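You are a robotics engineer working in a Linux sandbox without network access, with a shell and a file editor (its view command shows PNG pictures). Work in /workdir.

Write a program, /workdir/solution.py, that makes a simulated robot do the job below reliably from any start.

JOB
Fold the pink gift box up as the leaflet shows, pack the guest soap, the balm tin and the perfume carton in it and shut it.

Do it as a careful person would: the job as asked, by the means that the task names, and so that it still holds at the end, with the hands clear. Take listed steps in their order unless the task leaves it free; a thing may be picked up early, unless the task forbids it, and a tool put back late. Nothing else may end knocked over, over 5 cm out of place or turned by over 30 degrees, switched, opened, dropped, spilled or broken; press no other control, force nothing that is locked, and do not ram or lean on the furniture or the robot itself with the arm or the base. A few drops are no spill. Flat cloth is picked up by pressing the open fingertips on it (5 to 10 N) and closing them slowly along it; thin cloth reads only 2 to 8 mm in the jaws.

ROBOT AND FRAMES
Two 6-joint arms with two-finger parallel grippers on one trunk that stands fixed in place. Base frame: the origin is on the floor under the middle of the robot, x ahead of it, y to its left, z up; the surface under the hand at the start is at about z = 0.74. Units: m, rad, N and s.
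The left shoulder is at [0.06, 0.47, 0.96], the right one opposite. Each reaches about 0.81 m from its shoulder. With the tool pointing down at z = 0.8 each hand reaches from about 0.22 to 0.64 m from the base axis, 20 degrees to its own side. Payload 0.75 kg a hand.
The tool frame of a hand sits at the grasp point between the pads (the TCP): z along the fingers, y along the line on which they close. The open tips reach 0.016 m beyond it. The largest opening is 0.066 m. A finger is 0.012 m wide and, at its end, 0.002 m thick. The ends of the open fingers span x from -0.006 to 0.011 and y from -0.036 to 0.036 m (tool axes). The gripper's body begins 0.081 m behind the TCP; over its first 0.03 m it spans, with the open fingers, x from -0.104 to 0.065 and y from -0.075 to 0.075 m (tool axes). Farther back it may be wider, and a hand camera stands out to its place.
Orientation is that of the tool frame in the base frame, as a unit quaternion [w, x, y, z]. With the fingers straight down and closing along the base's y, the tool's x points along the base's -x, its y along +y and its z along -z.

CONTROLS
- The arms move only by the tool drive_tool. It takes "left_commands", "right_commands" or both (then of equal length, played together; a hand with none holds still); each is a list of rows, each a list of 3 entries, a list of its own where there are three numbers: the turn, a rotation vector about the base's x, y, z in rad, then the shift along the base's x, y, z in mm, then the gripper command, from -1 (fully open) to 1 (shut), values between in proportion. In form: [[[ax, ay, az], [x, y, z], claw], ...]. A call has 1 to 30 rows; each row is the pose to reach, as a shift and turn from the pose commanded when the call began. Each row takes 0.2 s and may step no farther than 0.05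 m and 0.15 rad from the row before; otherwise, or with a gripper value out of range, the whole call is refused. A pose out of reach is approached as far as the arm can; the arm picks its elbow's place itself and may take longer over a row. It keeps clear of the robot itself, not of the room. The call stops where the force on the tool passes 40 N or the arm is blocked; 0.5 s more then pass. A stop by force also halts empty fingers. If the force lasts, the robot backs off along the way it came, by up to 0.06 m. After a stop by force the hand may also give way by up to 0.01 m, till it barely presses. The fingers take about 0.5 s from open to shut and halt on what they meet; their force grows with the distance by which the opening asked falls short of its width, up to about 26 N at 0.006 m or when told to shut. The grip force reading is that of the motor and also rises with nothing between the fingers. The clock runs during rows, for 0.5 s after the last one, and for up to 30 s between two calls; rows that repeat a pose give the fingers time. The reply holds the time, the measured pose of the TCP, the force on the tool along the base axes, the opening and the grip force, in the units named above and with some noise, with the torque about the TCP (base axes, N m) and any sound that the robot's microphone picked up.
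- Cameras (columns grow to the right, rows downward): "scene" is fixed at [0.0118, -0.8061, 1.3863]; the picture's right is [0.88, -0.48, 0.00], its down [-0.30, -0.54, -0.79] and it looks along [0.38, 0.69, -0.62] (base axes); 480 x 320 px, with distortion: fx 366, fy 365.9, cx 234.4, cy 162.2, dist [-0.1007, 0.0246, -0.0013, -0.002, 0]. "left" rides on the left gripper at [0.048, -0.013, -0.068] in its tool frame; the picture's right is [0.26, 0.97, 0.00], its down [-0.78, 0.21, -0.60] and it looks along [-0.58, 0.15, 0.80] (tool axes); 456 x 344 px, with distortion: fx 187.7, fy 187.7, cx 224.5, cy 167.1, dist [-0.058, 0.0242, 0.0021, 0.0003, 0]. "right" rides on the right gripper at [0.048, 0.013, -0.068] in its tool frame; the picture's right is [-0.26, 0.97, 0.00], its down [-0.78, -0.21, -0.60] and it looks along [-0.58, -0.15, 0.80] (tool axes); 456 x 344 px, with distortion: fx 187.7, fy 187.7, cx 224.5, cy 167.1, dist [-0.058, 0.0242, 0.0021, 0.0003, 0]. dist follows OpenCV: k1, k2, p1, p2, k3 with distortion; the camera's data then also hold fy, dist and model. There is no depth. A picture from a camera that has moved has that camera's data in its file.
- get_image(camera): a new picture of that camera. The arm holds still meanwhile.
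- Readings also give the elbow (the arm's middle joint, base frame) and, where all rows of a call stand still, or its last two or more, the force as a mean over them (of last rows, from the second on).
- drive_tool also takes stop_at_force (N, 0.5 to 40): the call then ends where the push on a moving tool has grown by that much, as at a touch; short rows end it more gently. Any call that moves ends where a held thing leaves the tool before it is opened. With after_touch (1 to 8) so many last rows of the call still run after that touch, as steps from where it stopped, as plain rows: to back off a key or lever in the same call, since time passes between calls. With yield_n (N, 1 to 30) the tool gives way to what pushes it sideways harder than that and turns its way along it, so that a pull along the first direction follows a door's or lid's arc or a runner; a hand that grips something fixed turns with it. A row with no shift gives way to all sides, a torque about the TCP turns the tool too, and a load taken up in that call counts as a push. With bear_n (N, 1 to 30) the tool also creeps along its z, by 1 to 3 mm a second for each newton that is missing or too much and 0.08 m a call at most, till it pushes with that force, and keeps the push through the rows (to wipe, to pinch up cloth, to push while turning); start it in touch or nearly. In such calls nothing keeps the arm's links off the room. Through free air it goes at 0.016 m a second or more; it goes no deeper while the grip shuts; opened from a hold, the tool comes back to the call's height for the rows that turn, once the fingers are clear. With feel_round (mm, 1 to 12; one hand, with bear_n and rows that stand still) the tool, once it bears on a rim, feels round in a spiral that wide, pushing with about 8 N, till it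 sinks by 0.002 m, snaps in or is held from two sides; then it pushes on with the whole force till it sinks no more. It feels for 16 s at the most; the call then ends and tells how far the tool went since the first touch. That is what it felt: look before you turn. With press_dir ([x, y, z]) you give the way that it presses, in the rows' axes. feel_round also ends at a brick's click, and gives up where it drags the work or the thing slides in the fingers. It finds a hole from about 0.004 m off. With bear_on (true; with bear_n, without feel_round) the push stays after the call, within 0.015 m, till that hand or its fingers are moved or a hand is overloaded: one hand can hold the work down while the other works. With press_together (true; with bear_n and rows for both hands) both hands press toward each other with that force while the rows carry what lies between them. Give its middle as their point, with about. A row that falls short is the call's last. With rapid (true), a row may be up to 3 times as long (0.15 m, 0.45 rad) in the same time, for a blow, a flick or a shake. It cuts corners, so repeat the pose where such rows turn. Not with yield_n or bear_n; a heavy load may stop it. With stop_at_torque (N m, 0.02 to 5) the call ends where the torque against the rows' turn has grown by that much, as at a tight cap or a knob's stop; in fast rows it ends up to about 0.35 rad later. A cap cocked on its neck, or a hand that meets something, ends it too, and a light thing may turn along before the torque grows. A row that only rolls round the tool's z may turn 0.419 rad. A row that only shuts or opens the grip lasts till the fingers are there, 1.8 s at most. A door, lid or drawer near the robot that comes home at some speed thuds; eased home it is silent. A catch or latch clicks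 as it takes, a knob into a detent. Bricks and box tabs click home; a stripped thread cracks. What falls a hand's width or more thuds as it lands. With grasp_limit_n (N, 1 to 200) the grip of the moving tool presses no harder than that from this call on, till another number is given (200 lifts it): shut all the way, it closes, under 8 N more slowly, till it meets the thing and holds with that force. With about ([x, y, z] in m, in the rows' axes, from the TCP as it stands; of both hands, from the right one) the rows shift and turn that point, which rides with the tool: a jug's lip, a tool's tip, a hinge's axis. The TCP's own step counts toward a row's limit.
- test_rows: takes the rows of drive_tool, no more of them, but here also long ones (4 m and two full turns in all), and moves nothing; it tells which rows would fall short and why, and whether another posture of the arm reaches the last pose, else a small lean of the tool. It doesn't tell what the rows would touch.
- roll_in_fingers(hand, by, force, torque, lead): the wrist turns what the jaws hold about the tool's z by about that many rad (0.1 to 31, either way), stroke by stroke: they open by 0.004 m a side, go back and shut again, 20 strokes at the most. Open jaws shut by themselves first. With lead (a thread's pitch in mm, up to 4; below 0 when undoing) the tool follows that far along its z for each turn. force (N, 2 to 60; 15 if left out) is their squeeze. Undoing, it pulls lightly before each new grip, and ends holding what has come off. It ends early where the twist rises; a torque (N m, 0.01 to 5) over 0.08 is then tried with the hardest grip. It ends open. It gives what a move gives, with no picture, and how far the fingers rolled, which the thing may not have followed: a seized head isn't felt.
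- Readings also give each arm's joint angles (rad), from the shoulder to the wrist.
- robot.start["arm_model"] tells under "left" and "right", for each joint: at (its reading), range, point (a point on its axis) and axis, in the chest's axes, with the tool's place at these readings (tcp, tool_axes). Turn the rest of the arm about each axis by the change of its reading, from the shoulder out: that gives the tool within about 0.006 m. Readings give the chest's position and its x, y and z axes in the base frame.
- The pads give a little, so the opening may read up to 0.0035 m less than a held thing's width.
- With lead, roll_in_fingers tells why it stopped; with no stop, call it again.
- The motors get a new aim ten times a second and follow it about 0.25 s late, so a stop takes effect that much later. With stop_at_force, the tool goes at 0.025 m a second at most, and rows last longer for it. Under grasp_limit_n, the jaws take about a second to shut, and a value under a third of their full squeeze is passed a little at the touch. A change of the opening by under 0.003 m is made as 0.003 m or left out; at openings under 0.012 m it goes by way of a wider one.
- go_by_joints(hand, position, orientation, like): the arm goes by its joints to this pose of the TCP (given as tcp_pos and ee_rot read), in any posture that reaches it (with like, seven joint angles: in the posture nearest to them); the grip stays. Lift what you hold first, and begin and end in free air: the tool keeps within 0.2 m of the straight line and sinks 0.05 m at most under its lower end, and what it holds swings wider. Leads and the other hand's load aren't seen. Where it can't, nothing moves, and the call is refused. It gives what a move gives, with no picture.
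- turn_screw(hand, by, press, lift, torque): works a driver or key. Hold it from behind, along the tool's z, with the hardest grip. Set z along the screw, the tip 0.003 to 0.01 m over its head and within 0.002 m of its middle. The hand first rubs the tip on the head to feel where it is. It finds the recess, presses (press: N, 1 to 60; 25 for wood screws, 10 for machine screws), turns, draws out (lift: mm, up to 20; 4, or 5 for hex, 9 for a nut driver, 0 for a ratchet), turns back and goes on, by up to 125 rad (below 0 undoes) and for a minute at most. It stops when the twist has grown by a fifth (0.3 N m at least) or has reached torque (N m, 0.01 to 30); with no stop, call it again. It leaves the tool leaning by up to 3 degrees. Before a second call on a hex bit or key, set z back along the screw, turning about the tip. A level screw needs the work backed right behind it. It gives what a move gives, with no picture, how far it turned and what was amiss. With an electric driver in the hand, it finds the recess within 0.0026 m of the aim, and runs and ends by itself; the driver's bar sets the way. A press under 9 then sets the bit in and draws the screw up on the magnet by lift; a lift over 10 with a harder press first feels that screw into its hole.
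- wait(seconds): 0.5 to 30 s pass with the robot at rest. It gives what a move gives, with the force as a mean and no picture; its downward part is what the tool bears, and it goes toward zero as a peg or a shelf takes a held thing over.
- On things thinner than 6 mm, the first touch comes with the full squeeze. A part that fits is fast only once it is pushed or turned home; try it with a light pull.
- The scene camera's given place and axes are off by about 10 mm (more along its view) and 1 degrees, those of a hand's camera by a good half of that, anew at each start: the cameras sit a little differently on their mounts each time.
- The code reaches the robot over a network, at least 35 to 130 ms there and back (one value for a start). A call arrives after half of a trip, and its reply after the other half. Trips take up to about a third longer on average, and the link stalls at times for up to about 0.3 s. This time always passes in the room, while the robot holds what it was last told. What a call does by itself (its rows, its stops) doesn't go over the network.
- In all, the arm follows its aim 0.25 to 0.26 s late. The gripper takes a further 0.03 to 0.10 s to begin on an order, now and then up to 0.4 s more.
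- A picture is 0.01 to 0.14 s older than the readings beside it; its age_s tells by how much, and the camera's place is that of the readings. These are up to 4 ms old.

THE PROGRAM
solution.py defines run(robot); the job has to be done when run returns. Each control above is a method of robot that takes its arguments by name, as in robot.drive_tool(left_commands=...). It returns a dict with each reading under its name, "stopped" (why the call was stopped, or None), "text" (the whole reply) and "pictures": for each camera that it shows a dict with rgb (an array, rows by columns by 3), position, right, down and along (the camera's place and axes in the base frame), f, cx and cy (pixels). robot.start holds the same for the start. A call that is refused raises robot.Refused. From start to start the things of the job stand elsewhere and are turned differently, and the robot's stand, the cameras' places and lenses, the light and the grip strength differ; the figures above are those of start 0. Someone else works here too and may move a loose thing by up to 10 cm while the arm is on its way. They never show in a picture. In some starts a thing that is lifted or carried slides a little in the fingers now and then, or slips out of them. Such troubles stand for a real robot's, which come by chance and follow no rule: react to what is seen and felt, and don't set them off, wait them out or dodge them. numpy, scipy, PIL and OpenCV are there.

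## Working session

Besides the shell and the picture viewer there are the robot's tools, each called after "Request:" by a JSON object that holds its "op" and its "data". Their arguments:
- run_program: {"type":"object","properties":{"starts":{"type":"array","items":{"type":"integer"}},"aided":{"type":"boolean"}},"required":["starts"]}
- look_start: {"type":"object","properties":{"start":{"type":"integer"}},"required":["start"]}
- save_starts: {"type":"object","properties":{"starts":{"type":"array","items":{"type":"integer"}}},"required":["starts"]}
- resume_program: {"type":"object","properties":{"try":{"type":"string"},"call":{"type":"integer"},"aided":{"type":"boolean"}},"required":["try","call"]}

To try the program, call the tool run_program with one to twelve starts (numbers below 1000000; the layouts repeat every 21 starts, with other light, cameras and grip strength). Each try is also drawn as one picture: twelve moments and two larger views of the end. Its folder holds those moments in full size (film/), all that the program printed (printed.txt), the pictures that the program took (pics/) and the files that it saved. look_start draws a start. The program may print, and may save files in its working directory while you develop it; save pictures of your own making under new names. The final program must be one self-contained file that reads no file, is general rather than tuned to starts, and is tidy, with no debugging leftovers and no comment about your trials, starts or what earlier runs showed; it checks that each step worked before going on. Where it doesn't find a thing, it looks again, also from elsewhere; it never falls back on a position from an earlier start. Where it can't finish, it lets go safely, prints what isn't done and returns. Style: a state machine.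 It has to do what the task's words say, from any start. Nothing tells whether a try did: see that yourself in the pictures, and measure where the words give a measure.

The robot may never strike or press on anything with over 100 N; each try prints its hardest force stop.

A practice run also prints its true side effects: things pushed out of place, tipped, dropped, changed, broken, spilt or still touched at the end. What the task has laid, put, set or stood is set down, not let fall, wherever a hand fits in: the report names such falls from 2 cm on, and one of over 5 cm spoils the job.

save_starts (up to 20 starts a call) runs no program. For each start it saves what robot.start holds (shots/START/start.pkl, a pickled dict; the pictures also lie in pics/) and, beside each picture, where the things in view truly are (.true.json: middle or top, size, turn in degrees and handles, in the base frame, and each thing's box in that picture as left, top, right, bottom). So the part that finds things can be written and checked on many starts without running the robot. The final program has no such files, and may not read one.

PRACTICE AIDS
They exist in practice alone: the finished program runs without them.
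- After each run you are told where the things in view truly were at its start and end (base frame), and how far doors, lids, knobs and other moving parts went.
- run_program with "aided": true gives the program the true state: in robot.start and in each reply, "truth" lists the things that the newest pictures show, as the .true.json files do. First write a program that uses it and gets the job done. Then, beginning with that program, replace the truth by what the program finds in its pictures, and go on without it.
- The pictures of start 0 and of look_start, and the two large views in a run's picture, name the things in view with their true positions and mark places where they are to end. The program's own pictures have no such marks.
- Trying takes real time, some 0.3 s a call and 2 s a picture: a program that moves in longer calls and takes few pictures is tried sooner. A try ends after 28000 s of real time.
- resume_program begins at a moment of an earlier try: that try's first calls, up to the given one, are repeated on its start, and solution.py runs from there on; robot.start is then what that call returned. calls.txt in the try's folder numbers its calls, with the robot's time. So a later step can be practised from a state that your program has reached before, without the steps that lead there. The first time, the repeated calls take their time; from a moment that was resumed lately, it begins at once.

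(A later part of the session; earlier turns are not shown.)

```bash
cd /workdir && cat dev/base.py dev/rig.py
```

```text
import numpy as np, cv2, pickle, time
from scipy.spatial.transform import Rotation as Rot
np.set_printoptions(precision=4,suppress=True,linewidth=200)
def R_of(q): return Rot.from_quat([q[1],q[2],q[3],q[0]]).as_matrix()
def q_of(R):
    q=Rot.from_matrix(R).as_quat(); return [float(q[3]),float(q[0]),float(q[1]),float(q[2])]
def rot(v): return cv2.Rodrigues(np.asarray(v,float))[0]
def rvec(R): return Rot.from_matrix(R).as_rotvec()
def Rx(a): return rot([np.radians(a),0,0])
def Ry(a): return rot([0,np.radians(a),0])
def Rz(a): return rot([0,0,np.radians(a)])
def unit(v): v=np.asarray(v,float); return v/np.linalg.norm(v)
def V(*a): return np.array(a,float)
DOWN=np.diag([-1.,1,-1])
def aim(az,tilt,roll=0):
    """fingers lean by tilt from straight down toward azimuth az; roll 0: jaws level, camera below/behind"""
    return Rz(az)@Ry(-tilt)@DOWN@Rz(roll)
class Kin:
    def __init__(s,m,chest):
        ix=[0,1,3,4,5,6]
        s.at=np.array(m['at'])[ix]; s.lim=np.array(m['range'])[ix]
        s.pt=np.array(m['point'])[ix]+chest; s.ax=np.array([unit(m['axis'][i]) for i in ix])
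        s.p0=np.array(m['tcp'])+chest; u,_,vt=np.linalg.svd(np.array(m['tool_axes']).T); s.R0=u@vt
    def fk(s,q):
        R=np.eye(3); t=np.zeros(3); P=[];A=[]
        for i in range(6):
            P.append(R@s.pt[i]+t); A.append(R@s.ax[i])
            Ri=rot(s.ax[i]*(q[i]-s.at[i])); t=t+R@(s.pt[i]-Ri@s.pt[i]); R=R@Ri
        p=R@s.p0+t; P=np.array(P);A=np.array(A)
        J=np.vstack([np.cross(A,p-P).T,A.T])
        return p,R@s.R0,J,P
    def ik(s,p,R,q):
        q=np.array(q,float)
        for it in range(60):
            pp,RR,J,_=s.fk(q); e=np.r_[p-pp,0.2*rvec(R@RR.T)]
            if np.linalg.norm(e)<1e-5: break
            J=J*np.array([1,1,1,.2,.2,.2])[:,None]
            dq=J.T@np.linalg.solve(J@J.T+1e-5*np.eye(6),e); dq*=min(1,0.4/np.abs(dq).max())
            q=np.clip(q+dq,s.lim[:,0],s.lim[:,1])
        return q,np.linalg.norm(e)
IX=[0,1,3,4,5,6]
LAG=np.array([[-3,-33,-16,-4,-5,-4],[3,-4.5,0,5,4,4]])/1000
KP=V(50,280,280,60,120,25)
class Arm:
    def __init__(s,name,st):
        s.name=name; s.kin=Kin(st['arm_model'][name],V(0,0,0.96)); s.off=np.zeros(6)
        s.read(st); s.cmd=(np.array(st[name+'_tcp_pos']),R_of(st[name+'_ee_rot'])); s.qd=s.q.copy(); s.lag=np.zeros(6); s.qf=np.zeros(6); s.push=np.zeros(3); s.qi=np.zeros(6)
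        s.g=float(np.clip(1-2*s.w/0.066,-1,1))
    def read(s,r):
        if s.name+'_tcp_pos' not in r: return
        q=np.array(r[s.name+'_joint angles'])[IX]; s.q=q
        s.w=r[s.name+'_width']; s.F=np.array(r.get(s.name+'_mean force',r[s.name+'_wrist_force'])); s.meas=(np.array(r[s.name+'_tcp_pos']),R_of(r[s.name+'_ee_rot']))
    def pose(s): return s.kin.fk(s.q+s.off)[:2]
    def goal(s): return s.kin.fk(s.qd+s.off)[:2]
    def plan(s,way,step,turn):
        p0,R0=s.goal(); g=s.g; q=s.qd+s.off; out=[]; F0=s.push
        for w in way:
            g0=g
            p=p0 if w[0] is None else np.asarray(w[0],float); R=R0 if w[1] is None else w[1]; g=w[2] if len(w)>2 and w[2] is not None else g; F=np.asarray(w[3],float) if len(w)>3 else np.zeros(3)
            rv=rvec(R@R0.T); n=int(max(np.linalg.norm(p-p0)/step,np.linalg.norm(rv)/turn,np.linalg.norm(F-F0)/4))+1
            for k in range(1,n+1):
                q,e=s.kin.ik(p0+(p-p0)*k/n,rot(rv*k/n)@R0,q)
                if e>2e-3: raise Exception(f'{s.name} unreachable {p} {e} {q}')
                Fk=F0+(F-F0)*k/n; _,Rk,J,_=s.kin.fk(q)
                if len(w)<4 or not F.any(): s.qi=s.qi*(n-k)/(n-k+1)
                out.append((q-s.off,g0+(g-g0)*k/n,Fk,s.qi+J.T@np.r_[Fk,np.cross(Rk[:,2]*0.016,Fk)]/KP))
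            p0,R0,F0=p,R,F
        return out
def balls(a,q,g):
    p,R,_,P=a.kin.fk(q+a.off); w=(1-g)*16.5; k=13 if a.name=='right' else -13
    B=np.array([(0,y,-80,28) for y in(-48,-24,0,24,48)]+[(-5,0,-115,38),(0,0,-160,35),(0,0,-200,42),(-88,0,-110,32),(-50,0,-118,15),(50,k,-72,15)]+[(x,s*(w+y),z,r) for s in(1,-1) for x,y,z,r in((5,7,-15,12),(7,10,-42,19))])/1000
    return np.vstack([B[:,:3]@R.T+p,P[3]]),np.r_[B[:,3],0.04]
class Rig:
    def __init__(s,robot):
        s.r=robot; s.last=robot.start; s.log=[]; s.truth={}
        s.arm={h:Arm(h,robot.start) for h in('left','right')}; s.L=s.arm['left']; s.R=s.arm['right']
        s.note(robot.start,'start')
    def note(s,r,what,**k):
        s.last={**s.last,**r}
        for a in s.arm.values(): a.read(r)
        for x in r:
            if 'sound' in x or 'heard' in x: print('  SOUND',x,r[x])
        for t in r.get('truth') or []: s.truth[t['name'].replace('pink gift box ','')]=t
        s.log.append(dict(what=what,r=r,q={h:a.q.copy() for h,a in s.arm.items()},qd={h:a.qd.copy() for h,a in s.arm.items()},qc={h:a.qd+a.qf+a.lag for h,a in s.arm.items()},w={h:a.w for h,a in s.arm.items()},truth=dict(s.truth),**k))
    def save(s): pickle.dump(s.log,open('log.pkl','wb'))
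    def pic(s,c):
        r=s.r.get_image(camera=c); s.note(r,'pic'); return r['pictures'][c]
    def jump(s,h,p,R,like=None):
        a=s.arm[h]; q,e=a.kin.ik(p,R,a.q if like is None else like); assert e<1e-3
        q=q-a.off; p,R=a.kin.fk(q)[:2]
        r=s.r.go_by_joints(hand=h,position=p.tolist(),orientation=q_of(R),like=np.insert(q,2,0).tolist()); a.cmd=(p,R); a.qd=q; a.lag=np.zeros(6); a.qf=np.zeros(6); a.push=np.zeros(3); s.note(r,'jump')
    def send(s,rows,opt={}):
        n=max(len(v) for v in rows.values())
        for h in rows: rows[h]+=[rows[h][-1]]*(n-len(rows[h]))
        cl=[]
        for i in range(n):
            (A,ra),(B,rb)=[balls(a,*(rows[h][i][:2] if h in rows else (a.qd,a.g))) for h,a in s.arm.items()]
            X=np.vstack([A,B]); r=np.r_[ra,rb]
            cl.append([(np.linalg.norm(A[:,None]-B,axis=2)-ra[:,None]-rb).min(),(np.hypot(np.maximum(X[:,0]-.177,0),np.maximum(X[:,2]-.833,0))-r).min(),(X[:,2]-r)[r>.0125].min()-.74])
        cl=np.min(cl,0)*1000; wr=min(abs(x[0][4]) for v in rows.values() for x in v); dq=max(np.abs(np.diff([s.arm[h].qd]+[x[0] for x in v],axis=0)).max() for h,v in rows.items())
        if (cl<[8,15,10]).any() or dq>.35: print('  CLEAR hand/platform/table',cl.round(),'wrist',round(wr,2),'dq',round(dq,2),[f.name+str(f.lineno) for f in __import__('traceback').extract_stack()[-5:-3]])
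        for i in range(0,n,30):
            kw={}
            for h,v in rows.items():
                a=s.arm[h]; p0,R0=a.cmd; kw[h+'_commands']=[]
                for j,(q,g,F,qf) in enumerate(v[i:i+30],i):
                    g=v[-1][1] if j==n-1 else v[j-1][1] if j and abs(v[j-1][1]-a.g)>0.095 and not 0<abs(v[j-1][1]-v[-1][1])<0.095 else a.g
                    d=q+qf-a.qd-a.qf; a.qf=qf; a.push=F; a.lag=np.where(d>3e-4,LAG[1],np.where(d<-3e-4,LAG[0],a.lag)); a.qd=q; a.g=g
                    p,R=a.kin.fk(q+qf+a.lag)[:2]; a.cmd=(p,R)
                    kw[h+'_commands'].append([rvec(R@R0.T).tolist(),((p-p0)*1000).tolist(),float(g)])
            r=s.r.drive_tool(**kw,**opt); s.note(r,'go',opt=opt)
            bad=[k for k in r if 'out of reach' in k]
            if r['stopped'] and 'held thing' in r['stopped']:
                k=i+int(r['stopped'].split()[3])-1; print('  slip at',k,'of',n)
                for h,v in rows.items():
                    a=s.arm[h]; a.qd,_,a.push,a.qf=v[k]; q=a.qd+a.qf+a.lag; a.cmd=a.kin.fk(q)[:2]
                    s.note(s.r.go_by_joints(hand=h,position=a.cmd[0].tolist(),orientation=q_of(a.cmd[1]),like=np.insert(q,2,0).tolist()),'sync')
                return s.send({h:v[k:] for h,v in rows.items()},opt)
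            if r['stopped'] or bad:
                print('  !!',(r['stopped'] or '')[:90],[(k[:5],r[k]) for k in bad])
                for h in s.arm:
                    a=s.arm[h]
                    if r['stopped'] and (h in rows or 'force' in r['stopped']) or any(k.startswith(h) for k in bad): a.cmd=a.meas; a.qd=a.q.copy(); a.lag=np.zeros(6); a.qf=np.zeros(6); a.push=np.zeros(3)
                return False
        return True
    def go(s,step=0.028,turn=0.1,opt={},**ways):
        return s.send({h:s.arm[h].plan(w if isinstance(w,list) else [w],step,turn) for h,w in ways.items()},opt)
    def show(s,tag,*hs,tip=V(0,0,0.016),frame=None):
        c,B,_=frame or s.box(); o=f'{tag:7s}'; s.log[-1]['tag']=tag
        for h in hs:
            a=s.arm[h]; p,R=a.pose(); pd,Rd=a.goal(); f=lambda v:' '.join(f'{x:.1f}' for x in v)
            o+=f" {h[0]} tip[{f(B.T@(p+R@tip-c)*1000)}] err[{f(B.T@(p+R@tip-pd-Rd@tip)*1000)}] F[{f(B.T@a.F)}] w{a.w*1000:.1f}"
        print(o,'|',s.angles())
    def angles(s):
        ab=lambda n:''.join(w[0] for w in n.split()).upper() if ' ' in n else n
        b=s.truth['pink gift box']
        return f"({b['centre'][0]*1000:.0f},{b['centre'][1]*1000:.0f},{b['centre'][2]*1000-740:.0f}) {b['yaw']:.0f} t{b.get('tilt')} "+' '.join(f"{ab(n)}={t['now']:.0f}" for n,t in sorted(s.truth.items()) if 'now' in t and s.changed(n,round(t['now'])))
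    seen={}
    def changed(s,n,v):
        c=s.seen.get(n,0)!=v; s.seen[n]=v; return c
    def box(s):
        b=s.truth['pink gift box']; return V(b['centre'][0],b['centre'][1],0.74),Rz(b['yaw']),b['yaw']
def setup(g,st):
    for h,v in pickle.load(open(f'/workdir/cal{st}.pkl','rb')).items(): g.arm[h].off=v[0]; g.arm[h].mount=v[1:]
    g.jump('left',V(0.25,0.36,1.02),aim(-30,10)); g.jump('right',V(0.25,-0.36,1.02),aim(30,10)); g.pic('scene')
def claw(w): return 1-2*w/66.
def ST(g):
    c=g.truth['pink gift box']['centre']; return {335:4,314:13,358:7}[round(c[0]*1000)]
def resume(robot,name):
    L=pickle.load(open(f'/workdir/runs/{name}/log.pkl','rb')); st=robot.start
    l=[x for x in L if x['r'].get('clock')==st['clock']][-1]; g=Rig.__new__(Rig); g.r=robot; g.last=st; g.log=[L[0]]; g.truth=l['truth']
    g.arm={h:Arm(h,L[0]['r']) for h in('left','right')}
    for h,a in g.arm.items():
        v=pickle.load(open(f"/workdir/cal{name.split('start')[1]}.pkl",'rb'))[h]; a.off=v[0]; a.mount=v[1:]; a.read(st); a.qd=l['qd'][h]; a.cmd=a.kin.fk(l['qc'][h])[:2]; a.lag=l['qc'][h]-a.qd; a.g=float(np.clip(1-2*a.w/0.066,-1,1))
    return g
```

```bash
cd /workdir && cat dev/ops.py dev/e8.py dev/e9.py dev/main.py
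```

```text
HAND={1:'right',-1:'left'}
UP=V(0,0,1)
def cs(a): return np.cos(np.radians(a)),np.sin(np.radians(a))
class Ops:
    def __init__(o,g): o.g=g; o.look(); o.quiet=False
    def look(o): o.c,o.B,o.yaw=o.g.box()
    def W(o,s,p,ori,w=0,F=(0,0,0),fin=0):
        """p tip in box mm; ori=(az,tilt,roll,lat) in box frame, roll mirrored by hand; fin +1 leading, -1 trailing finger"""
        az,t,r,lat=(*ori,0)[:4]; R=o.B@aim(az,t,r*s)@Ry(lat)
        tip=V(2.5-5*np.sign(lat),s*fin*(w/2+1),16.5)/1000; o.tip=tip
        return (o.c+o.B@V(*p)/1000-R@tip,R,claw(w),o.B@V(*F))
    def go(o,s,way,step=0.02,tag=None,**k):
        r=o.g.go(step=step,**{HAND[s]:way},**k)
        if tag and not o.quiet: o.g.show(tag,HAND[s],tip=o.tip,frame=(o.c,o.B,0))
        if not r and 'held thing' in (o.g.last['stopped'] or ''): return o.go(s,way[-1] if isinstance(way,list) else way,step,tag,**k)
        if not r: raise SystemExit
    def tipat(o,s):
        p,R=o.g.arm[HAND[s]].pose(); return (o.B.T@(p+R@o.tip-o.c))*1000
    def up(o,s,dz):
        p,R=o.g.arm[HAND[s]].goal(); o.go(s,[(p,R),(p+V(0,0,dz/1000),R)])
    def away(o,s):
        p,R=o.g.arm[HAND[s]].goal(); o.go(s,[(p,R),(V(p[0],p[1],max(p[2],0.84)),R),(V(0.33,-s*0.25,0.87),aim(90*s,15,90*s))],0.03); o.look()
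    def hold(o,s,p,az,tilt=30,f=25):
        ori=(az,tilt,90); W=lambda z,f=0:o.W(s,(*p,z),ori,F=(0,0,-f))
        o.go(s,W(75)); o.go(s,[W(4),W(4,f)],0.012)
    def drag(o,c,yaw):
        o.look(); c0=o.c.copy(); y0=o.yaw; way={}
        for s in(1,-1):
            R=aim(75*s,25,90*s); P=lambda t:c0+(c-c0)*t+Rz(y0+(yaw-y0)*t)@V(s*0.075,0,0.004)-R@V(0,0,0.016)
            o.g.go(**{HAND[s]:(P(0)+V(0,0,0.03),R,1)})
            way[HAND[s]]=[(P(0),R,1),(P(0),R,1,V(0,0,-7))]+[(P(t),R,1,V(0,0,-7)+4.5*unit(P(t)-P(t-0.01))) for t in np.linspace(0,1,11)]+[(P(1),R,1,V(0,0,-7)),(P(1),R,1),(P(1)+V(0,0,0.05),R,1)]
        o.g.go(step=0.01,**way); o.g.show('drag'); o.look()
    def prise(o,s,h,az,depth,lat=0,stages=((6,22),(14,26)),S=8,N=20):
        d=V(*cs(az),0)
        for k,(inset,lift) in enumerate(stages):
            w=min(depth+inset+8,66); A=lambda z,t,w,n=0:o.W(s,V(*h,z)+inset*d,(az,t,90,lat),w,(0,0,-n),1)
            shut=lambda x:(x[0],x[1],1,x[3]); t0=np.degrees(2.8/(depth+inset))
            o.go(s,[A(70,t0,w),A(20,t0,w)][k>0:]); o.go(s,[A(3,t0,w),A(3,t0,w,N)],0.008)
            x=shut(A(3,t0,depth+inset-1,N)); o.go(s,[x]*4,0.002,'shut',opt=dict(grasp_limit_n=S))
            w1=max(o.g.arm[HAND[s]].w*1000,depth)
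            o.go(s,[shut(A(3,t,w1,N)) for t in np.linspace(t0,t0-lift,8)],0.01,'lift')
            o.go(s,[shut(A(3,t0-5,w1,N))]); w=min(66,w1+7); o.go(s,[A(3,t0-5,w,N)]*3+[A(3,t0-5,w),A(25,t0,w)],opt=dict(grasp_limit_n=200)); o.look()
        o.g.show('prised'); o.go(s,[A(70,t0,w),o.W(s,V(*h,70)-(depth+10)*d,(az,42,90),60,fin=-1)])
    def rim(o,s,h,az,depth,am,w=60,te=25,lat=0,ex=0,rr=0.7):
        d=-V(*cs(az),0); W=lambda r,z,fr=0,fz=0,t=42:o.W(s,V(*h,z)+r*d,(az,t,90,lat),w,fr*d+fz*UP,-1)
        def arc(a,f):
            c,n=cs(a); r=depth*rr; return W(r*c+2*n,1.5+r*n-2*c,-f*n,f*c,np.interp(a,[0,50,110],[42,42,te]))
        o.go(s,[W(depth+6,15)]); o.go(s,[W(depth+4,0),W(depth+4,0,0,-2),W(depth-10,0,-3,-1)],0.005,'push')
        way=[arc(a,1.5+a/60+np.interp(a,[130,145],[0,ex])) for a in np.linspace(20,am,14)]
        o.go(s,way,0.008); o.g.show('to%d'%am,HAND[s],tip=o.tip,frame=(o.c,o.B,0))
        o.go(s,[x[:3] for x in way[::-1]][:-2]+[W(depth+10,70)],0.015); o.g.show('off')
    def ear(o,s,sx,e,al,bm):
        def W(b,w,al=80,rho=22,r=41):
            c,n=cs(al); u=V(c,0,n); nn=V(-n,0,c)
            cb,sb=cs(b); d=V(0,e,0)*cb+nn*sb
            return o.W(s,V(sx,1,1)*(V(86.5,e*53.3,1.5)+rho*u+r*d),(90+90*sx,min(90-al,12),s*sx*e*(90-b)),w)
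        o.go(s,[W(0,30,al,65),W(0,30,al)]); o.go(s,[W(0,0,al)]*3+[W(0,0)],tag='pinch',opt=dict(grasp_limit_n=20))
        o.go(s,[W(b,0) for b in np.linspace(0,bm,10)],0.012,'ear%d'%bm)
        br=0.57*(bm-15)
        o.go(s,[W(b,0) for b in np.linspace(bm,br,5)])
        o.go(s,[W(br,24)]*3+[W(br,24,rho=70)],opt=dict(grasp_limit_n=200)); o.g.show('off'); o.look()
    def carry(o,s,sx,al,c,yaw):
        cc,n=cs(al); W=lambda rho,w,dz=0:o.W(s,V(sx*(86.5+rho*cc),20,1.5+rho*n+dz),(90+90*sx,6,90),w)
        o.go(s,[W(70,30),W(22,30)]); o.go(s,[W(22,0)]*3,tag='pinch'); way=[]; c0=o.c;y0=o.yaw
        for t in np.linspace(0,1,12): o.c=c0+(c-c0)*t; o.B=Rz(y0+(yaw-y0)*t); way.append(W(22,0,3))
        o.go(s,way+[W(22,0)],tag='carry'); o.go(s,[W(22,30)]*3+[W(70,30)]); o.g.show('carried'); o.look()
    def settle(o,s,w,n=2,tol=1.5,gain=0.8,tag=None):
        a=o.g.arm[HAND[s]]
        for k in range(n):
            if np.linalg.norm(a.pose()[0]-a.goal()[0])<tol/1000: break
            a.qi=a.qi+gain*(a.qd-a.q); o.go(s,[w])
        if tag and not o.quiet: o.g.show(tag,HAND[s],tip=o.tip,frame=(o.c,o.B,0))
    def brace(o,s,sx,z,w,f=0):
        R=o.B@Ry(-sx*6)@aim(-90,27,0); o.tip=V(5,0,16.5)/1000; o.tip[1]=-np.sign(R[:,1]@o.B[:,0])*sx*(w/2+1)/1000
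        return (o.c+o.B@V(sx*44,14,z)/1000-R@o.tip,R,claw(w),V(0,0,-f))
    def land(o,s,sx): o.go(s,[o.brace(s,sx,75,66)]); o.go(s,[o.brace(s,sx,4,66),o.brace(s,sx,4,66,25)],0.012,'land')
    def draw(o,s,sx): o.go(s,[o.brace(s,sx,4,w,25) for w in np.linspace(66,39,8)]+[o.brace(s,sx,4,39,25)],tag='draw')
    def leave(o,s,sx): o.go(s,[o.brace(s,sx,4,39),o.brace(s,sx,7,44),o.brace(s,sx,8,52),o.brace(s,sx,8,60),o.brace(s,sx,75,60)],tag='let')
    def roll(o,s,r=29):
        def push(a,f): c,n=cs(a); N=V(0,n,c); return o.W(s,V(0,-56.5-r*c,1.5+r*n)-2.5*N,(90,np.interp(a,[20,80],[50,58]),90),64,f*N,-1)
        def fold(ph,za,cl,F,L=24):
            c,n=cs(ph); c1,n1=cs(min(ph,0)); A=V(0,-59,za); B=V(0,-56.5+6.7*c1+L*c+(2+cl)*n,42.8-6.7*n1-L*n+(2+cl)*c); d=B-A
            return o.W(s,A,(90,max(np.degrees(np.arctan2(d[2],d[1])),0),90),np.linalg.norm(d)-2,F,-1)
        def nip(a,w,L=32,f=0,b=76):
            c,n=cs(a); c2,n2=cs(a+b); return o.W(s,V(-40,-56.5-41.3*c-L*c2,1.5+41.3*n+L*n2),(90,90-a*0.8-b,90),w,f*V(0,n,c))
        o.hold(-s,(25,36),-90,44)
        o.go(s,[nip(0,30,70),nip(0,30)]); o.go(s,[nip(0,0)]*4+[nip(a,0,f=3) for a in(10,20,30,38)],0.01,'nip')
        o.go(s,[nip(14,0)]+[nip(14,30)]*3+[nip(14,30,60),o.W(s,(0,-150,45),(90,50,90),64,fin=-1),o.W(s,(0,-135,10),(90,50,90),64,fin=-1)],tag='back')
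        o.up(-s,70); o.look(); o.land(-s,1)
        o.go(s,[o.W(s,(0,-115,2),(90,50,90),64,fin=-1),o.W(s,(0,-100,2),(90,50,90),64,fin=-1),o.W(s,(0,-88,3),(90,50,90),64,(0,2,0),fin=-1),push(22,3),push(40,4),push(55,4.5)],0.008,'p55'); o.draw(-s,1)
        o.go(s,[push(60,4.5),push(75,5),push(88,6.5)],0.008,'p88')
        if o.g.truth['front wall']['now']<70 and type(o.g.r).__name__!='Fake': return
        o.go(s,[fold(-22,30,10,(0,5.5,0),20)]*2,0.005,'over'); o.go(s,[fold(-22,30,0,(0,4,-12),20)]*2,0.005,'press')
        o.leave(-s,1); o.land(-s,-1); o.go(s,[fold(-22,30,8,(0,5.5,0),20)]*2,0.005,'ease'); o.draw(-s,-1)
        o.go(s,[fold(-12,30,0,(0,4,-3)),fold(5,28,0,(0,1,-10))],0.005,'f5'); o.leave(-s,-1); o.away(-s); o.tuck(s)
    def tuck(o,s):
        def fold(ph,za,cl,F,L=24):
            c,n=cs(ph); c1,n1=cs(min(ph,0)); A=V(0,-59,za); B=V(0,-56.5+6.7*c1+L*c+(2+cl)*n,42.8-6.7*n1-L*n+(2+cl)*c); d=B-A
            return o.W(s,A,(90,max(np.degrees(np.arctan2(d[2],d[1])),0),90),np.linalg.norm(d)-2,F,-1)
        for ph,za,f in ((22,24,11),(40,21,12),(60,20,12),(75,18,12)): o.go(s,[fold(ph,za,0,(0,0,-f))]*2,0.004,tag='f%d'%ph)
        o.go(s,[o.W(s,(0,-50,13),(90,0,90),0)]*5,tag='pinch'); o.go(s,[o.W(s,(0,-50,12),(90,0,90),0,(0,0,-6))]*2,tag='seat')
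        o.go(s,[o.W(s,(0,-50,13),(90,0,90),30)]*3+[o.W(s,(0,-50,90),(90,0,90),30)],tag='open'); o.look()
    def lidpt(o,b,l,L,out=2.5):
        c,n=cs(b); c2,n2=cs(b+l); N=V(0,-n2,c2); return V(0,56.5+41*c+L*c2,1.5+41*n+L*n2)-out*N,N
    def back(o,s):
        def nip(a,w,h=20): return o.W(s,o.lidpt(a,0,103.2,-h)[0],(-90,-0.8*a,90),w)
        def push(a): p,N=o.lidpt(a,8,60); return o.W(s,p,(-90,np.interp(a,[0,30],[45,55]),90),0,1.3*N)
        o.hold(-s,(0,20),90,36)
        o.go(s,[nip(0,30,60),nip(0,30)]); o.go(s,[nip(0,0)]*4+[nip(a,0) for a in(10,20,30,40)],0.012,'nip')
        o.go(s,[nip(25,0),nip(12,0)]+[nip(12,30)]*3+[nip(12,30,50),o.W(s,(0,260,70),(-90,45,90),0),o.W(s,(0,240,8),(-90,45,90),0)],tag='back')
        o.go(s,[o.W(s,(0,185,8),(-90,45,90),0)]+[push(a) for a in(15,30,45,60,75,90)],0.012,'bw90')
        o.go(s,[push(a)[:3] for a in(75,60,45,25)],tag='off')
    def shut(o,s):
        def lead(b,l,t,w=62,f=3,L=44): p,N=o.lidpt(b,l,L); return o.W(s,p,(-90,t,90),w,f*N,1)
        def strad(l):
            d=o.lidpt(90,l,44)[0]-V(0,59,28); return lead(90,l,np.degrees(np.arctan2(d[2],-d[1])),np.linalg.norm(d)-2)
        P=lambda y,z,F=(0,0,0):o.W(-s,(0,y,z),(90,50,90),0,F)
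        o.go(-s,[P(-54,70)]); o.go(-s,[P(-54,46),P(-54,46,(0,0,-22))],0.01,'hold')
        o.go(s,[lead(30,0,55,30,0)]); o.go(s,[lead(45,5,55,36),lead(60,8,55,46),lead(75,8,58,56),lead(90,10,60),lead(90,25,60)],0.008,'l25')
        for l in(42,52): o.go(s,[strad(l)],0.005,'l%d'%l)
        o.go(-s,[P(-54,46),P(-56,50),P(-66,58)],0.01,'let')
        for l in(60,68): o.go(s,[strad(l)],0.005,'l%d'%l)
        o.go(-s,[P(-50,60),P(-41,60,(0,4,0))],0.005,'flap')
        o.g.go(step=0.003,**{HAND[s]:[strad(76)],HAND[-s]:[P(-43,48,(0,4,-1))]}); o.g.show('in')
        o.go(-s,[P(-52,50),P(-66,58)],0.01,'let')
        for l in(82,90): o.go(s,[strad(l)],0.005,'l%d'%l)
        o.go(-s,[P(-66,75),P(-36,75),P(-36,46),P(-36,46,(0,0,-10))],0.01,'press'); o.go(-s,[P(-36,46,(0,0,-25))],0.01,'press')
        o.go(-s,[P(-36,46),P(-60,90)],tag='let'); o.up(s,60); o.g.show('free'); o.away(s); o.away(-s); o.g.pic('scene'); o.g.show('end')
def main(g,robot):
    setup(g,ST(g)); o=Ops(g); o.drag(V(0.342,0,0.74),-84); o.quiet=True
    if type(robot).__name__=='Fake': robot.put(0.335,0,-90)
    for s in (1,-1):
        o.away(-s); az=90+90*s
        o.prise(s,(82.3*s,152),az,32.7,lat=-25); o.hold(-s,(-24*s,116),az+180,38); o.rim(s,(82.3*s,152),az,32.7,178,w=40,lat=-15,ex=2); o.away(-s)
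        o.prise(s,(86.5*s,0),az,41.3); o.hold(-s,(-42*s,0),az+180,36); o.rim(s,(86.5*s,0),az,41.3,141)
        al=g.truth[HAND[s]+' side']['now']
        if al<50: return
        o.ear(s,s,-1,al,150); o.ear(s,s,1,al,160)
    o.away(1); o.quiet=False; o.carry(-1,-1,al,V(0.37,-0.02,0.74),0)
    if type(robot).__name__=='Fake': robot.put(0.37,-0.02,0)
    o.away(-1); o.quiet=True; o.prise(1,(0,-104.5),90,38)
    o.go(1,o.W(1,(0,-160,20),(90,42,90),50,fin=-1))
    o.hold(-1,(0,-66),-90,40); o.rim(1,(0,-97.8),90,44.7,50,w=50,te=42); o.rim(1,(0,-97.8),90,44.7,155,w=0,te=42,rr=0.52,ex=3); o.up(-1,70); o.look()
    o.quiet=False; o.roll(1)
    if type(robot).__name__!='Fake' and g.truth['inner wall']['now']<80: return
    o.quiet=True; o.away(1); o.prise(-1,(0,200.7),-90,32.3); o.hold(1,(0,120),90,40); o.rim(-1,(0,200.7),-90,32.3,178,w=40,ex=3); o.up(1,70); o.look()
    o.quiet=False; o.back(-1); o.up(1,70); o.look(); o.shut(-1)
FROM='033_start7'
def main(g,robot):
    o=Ops(g); s=1
    o.go(s,[o.W(s,(0,-48,6),(90,0,90),24,(0,0,-8))]*3,tag='low')
    for z,t in ((8,0),(12,0),(20,0),(20,-6),(20,4)):
        o.go(s,[o.W(s,(0,-49,z),(90,t,90),0)]*4,tag='pinch'); print(g.last['right_finger_force'])
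        if g.R.w<0.011: break
    o.go(s,[o.W(s,(0,-50,8),(90,0,90),0,(0,0,-6))]*2,tag='seat')
    o.go(s,[o.W(s,(0,-50,9),(90,0,90),30)]*3+[o.W(s,(0,-50,90),(90,0,90),30)],tag='open'); o.look()
    if g.truth['inner wall']['now']<80: return
    o.quiet=True; o.away(1); o.prise(-1,(0,200.7),-90,32.3); o.hold(1,(0,120),90,40); o.rim(-1,(0,200.7),-90,32.3,178,w=40,ex=3); o.up(1,70); o.look()
    o.quiet=False; o.back(-1); o.up(1,70); o.look(); o.shut(-1)
def run(robot):
    g=resume(robot,FROM) if 'FROM' in globals() and type(robot).__name__!='Fake' else Rig(robot)
    if 'FROM' in globals() and type(robot).__name__=='Fake': setup(g,7); robot.put(0.36,0.01,0); g.pic('scene'); o=Ops(g); o.away(1); o.away(-1)
    try: main(g,robot)
    finally: g.save()
```

```bash
cd /workdir && sed -i "s/g.R.w/g.arm['right'].w/" dev/e9.py && ./mk.sh dev/base.py dev/rig.py dev/ops.py dev/e9.py dev/main.py && cat runs/034_start7/printed.txt | tail -20; ls runs/033_start7 runs/033_start7/film view pics | head -80; cat dry.py mk.sh at.py lib.py
```

```text
low     r tip[0.4 -50.0 3.4] err[0.4 -2.0 -2.6] F[-6.3 -9.6 9.5] w23.2 | (377,3,1) 0 t0 FW=88 IW=64 LBE=82 LFE=90 LLW=91 LS=90 RBE=82 RFE=90 RLW=91 RS=90 WT=95
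pinch   r tip[1.6 -49.0 7.3] err[1.6 0.0 -0.7] F[4.2 6.6 -5.6] w22.7 | (378,5,5) 0 t0 IW=65 WT=94
20.7
Traceback (most recent call last):
  File "solution.py", line 299, in run
    try: main(g,robot)
         ~~~~^^^^^^^^^
  File "solution.py", line 290, in main
    if g.R.w<0.011: break
       ^^^
AttributeError: 'Rig' object has no attribute 'R'. Did you mean: 'r'?
pics:

runs/033_start7:
calls.txt
film
film.png
log.pkl
pics
printed.txt
solution.py

runs/033_start7/film:
00_0s.png
01_22s.png
02_47s.png
03_75s.png
04_108s.png
05_141s.png
06_171s.png
07_225s.png
08_286s.png
09_365s.png
10_430s.png
11_514s.png

view:
a.png
b.png
c.png
import pickle,runpy,sys,copy,os,numpy as np
S=runpy.run_path('/workdir/solution.py'); globals().update({k:v for k,v in S.items() if k[0]!='_'})
class Fake:
    def __init__(s):
        import json,glob
        s.start=pickle.load(open('/workdir/shots/7/start.pkl','rb')); s.T=json.load(open(glob.glob('/workdir/shots/7/pics/*scene.true.json')[0]))['things']; s.start['truth']=s.T
        for t in s.T:
            if t['name'].endswith(' side'): t['now']=70
        s.k={h:Kin(s.start['arm_model'][h],V(0,0,.96)) for h in('left','right')}; s.r=dict(s.start); s.r['stopped']=None; s.r['text']=''
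    def put(s,x,y,yaw): b=[t for t in s.T if t['name']=='pink gift box'][0]; b['centre']=[x,y,.741]; b['yaw']=yaw
    def to(s,h,p,R,q=None):
        q,e=s.k[h].ik(p,R,np.array(q or s.r[h+'_joint angles'])[IX]); s.r[h+'_joint angles']=np.insert(q,2,0).tolist(); s.r[h+'_tcp_pos']=p; s.r[h+'_ee_rot']=q_of(R)
    def go_by_joints(s,hand,position,orientation,like): s.to(hand,np.array(position),R_of(orientation),like); return dict(s.r)
    def drive_tool(s,**k):
        for h in s.k:
            p,R=np.array(s.r[h+'_tcp_pos']),R_of(s.r[h+'_ee_rot'])
            for a,b,g in k.get(h+'_commands',[]): s.to(h,p+np.array(b)/1000,rot(a)@R); s.r[h+'_width']=(1-g)*.033
        return dict(s.r)
    def get_image(s,camera): return dict(s.r)
    def wait(s,seconds): return dict(s.r)
os.chdir('/tmp'); run(Fake())
#!/bin/bash
# usage: mk.sh files... -> solution.py
cat "$@" > /workdir/solution.py; python3 -m py_compile /workdir/solution.py
import sys
exec(open('/workdir/lib.py').read())
n=int(sys.argv[1]); L=load(n); d=glob.glob(f'/workdir/runs/{n:03d}_*')[0]
C={}
for x in open(d+'/calls.txt'):
    x=x.split()
    if x[0].isdigit(): C[x[1]]=x[0]
print(' '.join(f"{C.get('%.1f'%l['r']['clock'])}:{l['tag']}" for l in L if 'tag' in l and 'clock' in l['r']))
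for f in ('base','vis'): exec(open(f'/workdir/dev/{f}.py').read())
from mont import mont
import glob, json
def load(n): return pickle.load(open(glob.glob(f'/workdir/runs/{n:03d}_*/log.pkl')[0],'rb'))
def rect(cam,c,B,z=0.7426,res=3,ext=(-140,140,-160,250)):
    xs=np.arange(ext[0],ext[1],1/res); ys=np.arange(ext[3],ext[2],-1/res)
    X,Y=np.meshgrid(xs,ys); P=np.stack([X/1000,Y/1000,0*X],-1)@B.T+V(c[0],c[1],z)
    uv=cam.proj(P).astype(np.float32)
    return cv2.remap(cam.rgb[...,::-1].copy(),uv[...,0],uv[...,1],cv2.INTER_CUBIC)
```

View /workdir/start0/pics/000_scene.png

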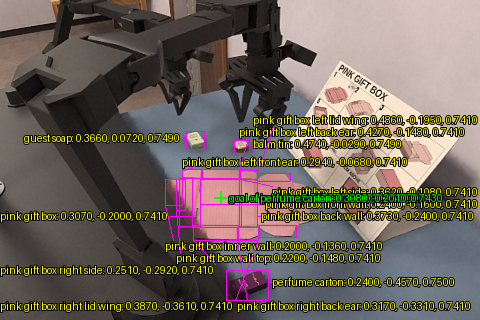

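Request:
{"op": "resume_program", "data": {"try": "033_start7", "call": 168, "aided": true}}

```text
start 7: the program ran to its end; ended at 567 s after 22 calls; force stops 1, the hardest at 40 N; side effects: gb box lid is still touched; picture: runs/035_start7/film.png
truly, at the start (base frame, m): pink gift box middle [0.358, -0.003, 0.741], turned -103.0 degrees; guest soap middle [0.497, 0.285, 0.749], turned 79.0 degrees; pink gift box inside top [0.36, -0.003, 0.743], turned -103.0 degrees; balm tin middle [0.397, 0.256, 0.749], turned 164.0 degrees; perfume carton middle [0.477, -0.241, 0.75], turned -8.0 degrees; pink gift box right side middle [0.335, -0.108, 0.741], turned to 0.0 degrees (shut 90.0, open 0.0); pink gift box right back ear middle [0.41, -0.124, 0.741], turned to 0.0 degrees (shut 90.0, open 0.0); pink gift box right front ear middle [0.258, -0.09, 0.741], turned to -0.0 degrees (shut 90.0, open 0.0); pink gift box back wall middle [0.434, -0.02, 0.741], turned to -0.0 degrees (shut 90.0, open 0.0); pink gift box front wall middle [0.283, 0.014, 0.741], turned to -0.0 degrees (shut 90.0, open 0.0); pink gift box wall top middle [0.26, 0.019, 0.741], turned to -0.0 degrees (shut 90.0, open 0.0); pink gift box right lid wing middle [0.485, -0.13, 0.741], turned to 0.0 degrees (shut 90.0, open 0.0); pink gift box inner wall middle [0.237, 0.024, 0.741], turned to 0.0 degrees (shut 90.0, open 0.0); pink gift box lid middle [0.504, -0.035, 0.741], turned to -0.0 degrees (shut 90.0, open 0.0); pink gift box left side middle [0.382, 0.102, 0.741], turned to 0.0 degrees (shut 90.0, open 0.0); pink gift box left back ear middle [0.456, 0.085, 0.741], turned to 0.0 degrees (shut 90.0, open 0.0)
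truly, at the end (base frame, m): pink gift box middle [0.394, -0.028, 0.742], turned 3.0 degrees; guest soap middle [0.497, 0.285, 0.749], turned 79.0 degrees; pink gift box inside top [0.394, -0.027, 0.743], turned 3.0 degrees; balm tin middle [0.402, 0.273, 0.749], turned 164.0 degrees; perfume carton middle [0.477, -0.241, 0.75], turned -8.0 degrees; pink gift box lid flap middle [0.382, 0.188, 0.745], turned to 13.6 degrees (shut 90.0, open 0.0); pink gift box back wall middle [0.39, 0.049, 0.742], turned to -0.0 degrees (shut 90.0, open 0.0); pink gift box lid middle [0.386, 0.121, 0.741], turned to 0.0 degrees (shut 90.0, open 0.0); pink gift box left back ear middle [0.327, 0.025, 0.763], turned to 81.8 degrees (shut 90.0, open 0.0); pink gift box right back ear middle [0.455, 0.032, 0.763], turned to 81.6 degrees (shut 90.0, open 0.0); pink gift box left lid wing middle [0.304, 0.119, 0.756], turned to 91.0 degrees (shut 90.0, open 0.0); pink gift box right lid wing middle [0.467, 0.128, 0.756], turned to 90.6 degrees (shut 90.0, open 0.0); pink gift box left side middle [0.307, -0.033, 0.762], turned to 88.4 degrees (shut 90.0, open 0.0); pink gift box right side middle [0.481, -0.023, 0.762], turned to 88.4 degrees (shut 90.0, open 0.0); pink gift box inner wall middle [0.397, -0.078, 0.763], turned to 97.5 degrees (shut 90.0, open 0.0); pink gift box wall top middle [0.397, -0.082, 0.783], turned to 81.4 degrees (shut 90.0, open 0.0)
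truly, parts that move: pink gift box right side turns from 90 (shut) to 0 (open) degrees: 0 at the start, 0 to 90.3 on the way, 88.4 at the end; pink gift box right back ear turns from 90 (shut) to 0 (open) degrees: 0 at the start, 0 to 81.8 on the way, 81.6 at the end; pink gift box right front ear turns from 90 (shut) to 0 (open) degrees: -0 at the start, -0 to -0 on the way, -0 at the end; pink gift box back wall turns from 90 (shut) to 0 (open) degrees: -0 at the start, -0.6 to -0 on the way, -0 at the end; pink gift box front wall turns from 90 (shut) to 0 (open) degrees: -0 at the start, -0 to 89.8 on the way, 89.3 at the end; pink gift box wall top turns from 90 (shut) to 0 (open) degrees: -0 at the start, -0 to 97.7 on the way, 81.4 at the end; pink gift box right lid wing turns from 90 (shut) to 0 (open) degrees: 0 at the start, 0 to 90.6 on the way, 90.6 at the end; pink gift box inner wall turns from 90 (shut) to 0 (open) degrees: 0 at the start, 0 to 107.6 on the way, 97.5 at the end
low     r tip[-0.7 -50.1 3.1] err[-0.7 -2.1 -2.9] F[-5.2 -8.0 10.3] w27.2 | (376,1,1) 0 t0 FW=88 IW=59 LBE=82 LFE=90 LLW=91 LS=89 RBE=82 RFE=90 RLW=91 RS=89 WT=93
pinch   r tip[1.9 -49.2 7.3] err[1.9 -0.2 -0.7] F[5.2 7.9 -5.0] w8.5 | (378,12,6) 0 t1 FW=90 IW=108 LS=88 RS=88 WT=73
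20.1
seat    r tip[0.2 -51.8 3.7] err[0.2 -1.8 -4.3] F[3.7 5.7 10.4] w8.5 | (376,9,2) 1 t0 IW=106 WT=74
  SOUND heard click, click
open    r tip[0.7 -51.0 87.5] err[0.7 -1.0 -2.5] F[0.7 1.4 -4.0] w30.2 | (376,9,2) 1 t0 FW=89 IW=98 WT=81
prised  | (394,-28,2) 3 t0 LF=14
  !! stopped in row 8 (left hand): the force on the tool passed its limit at 40 N (the readings []
```

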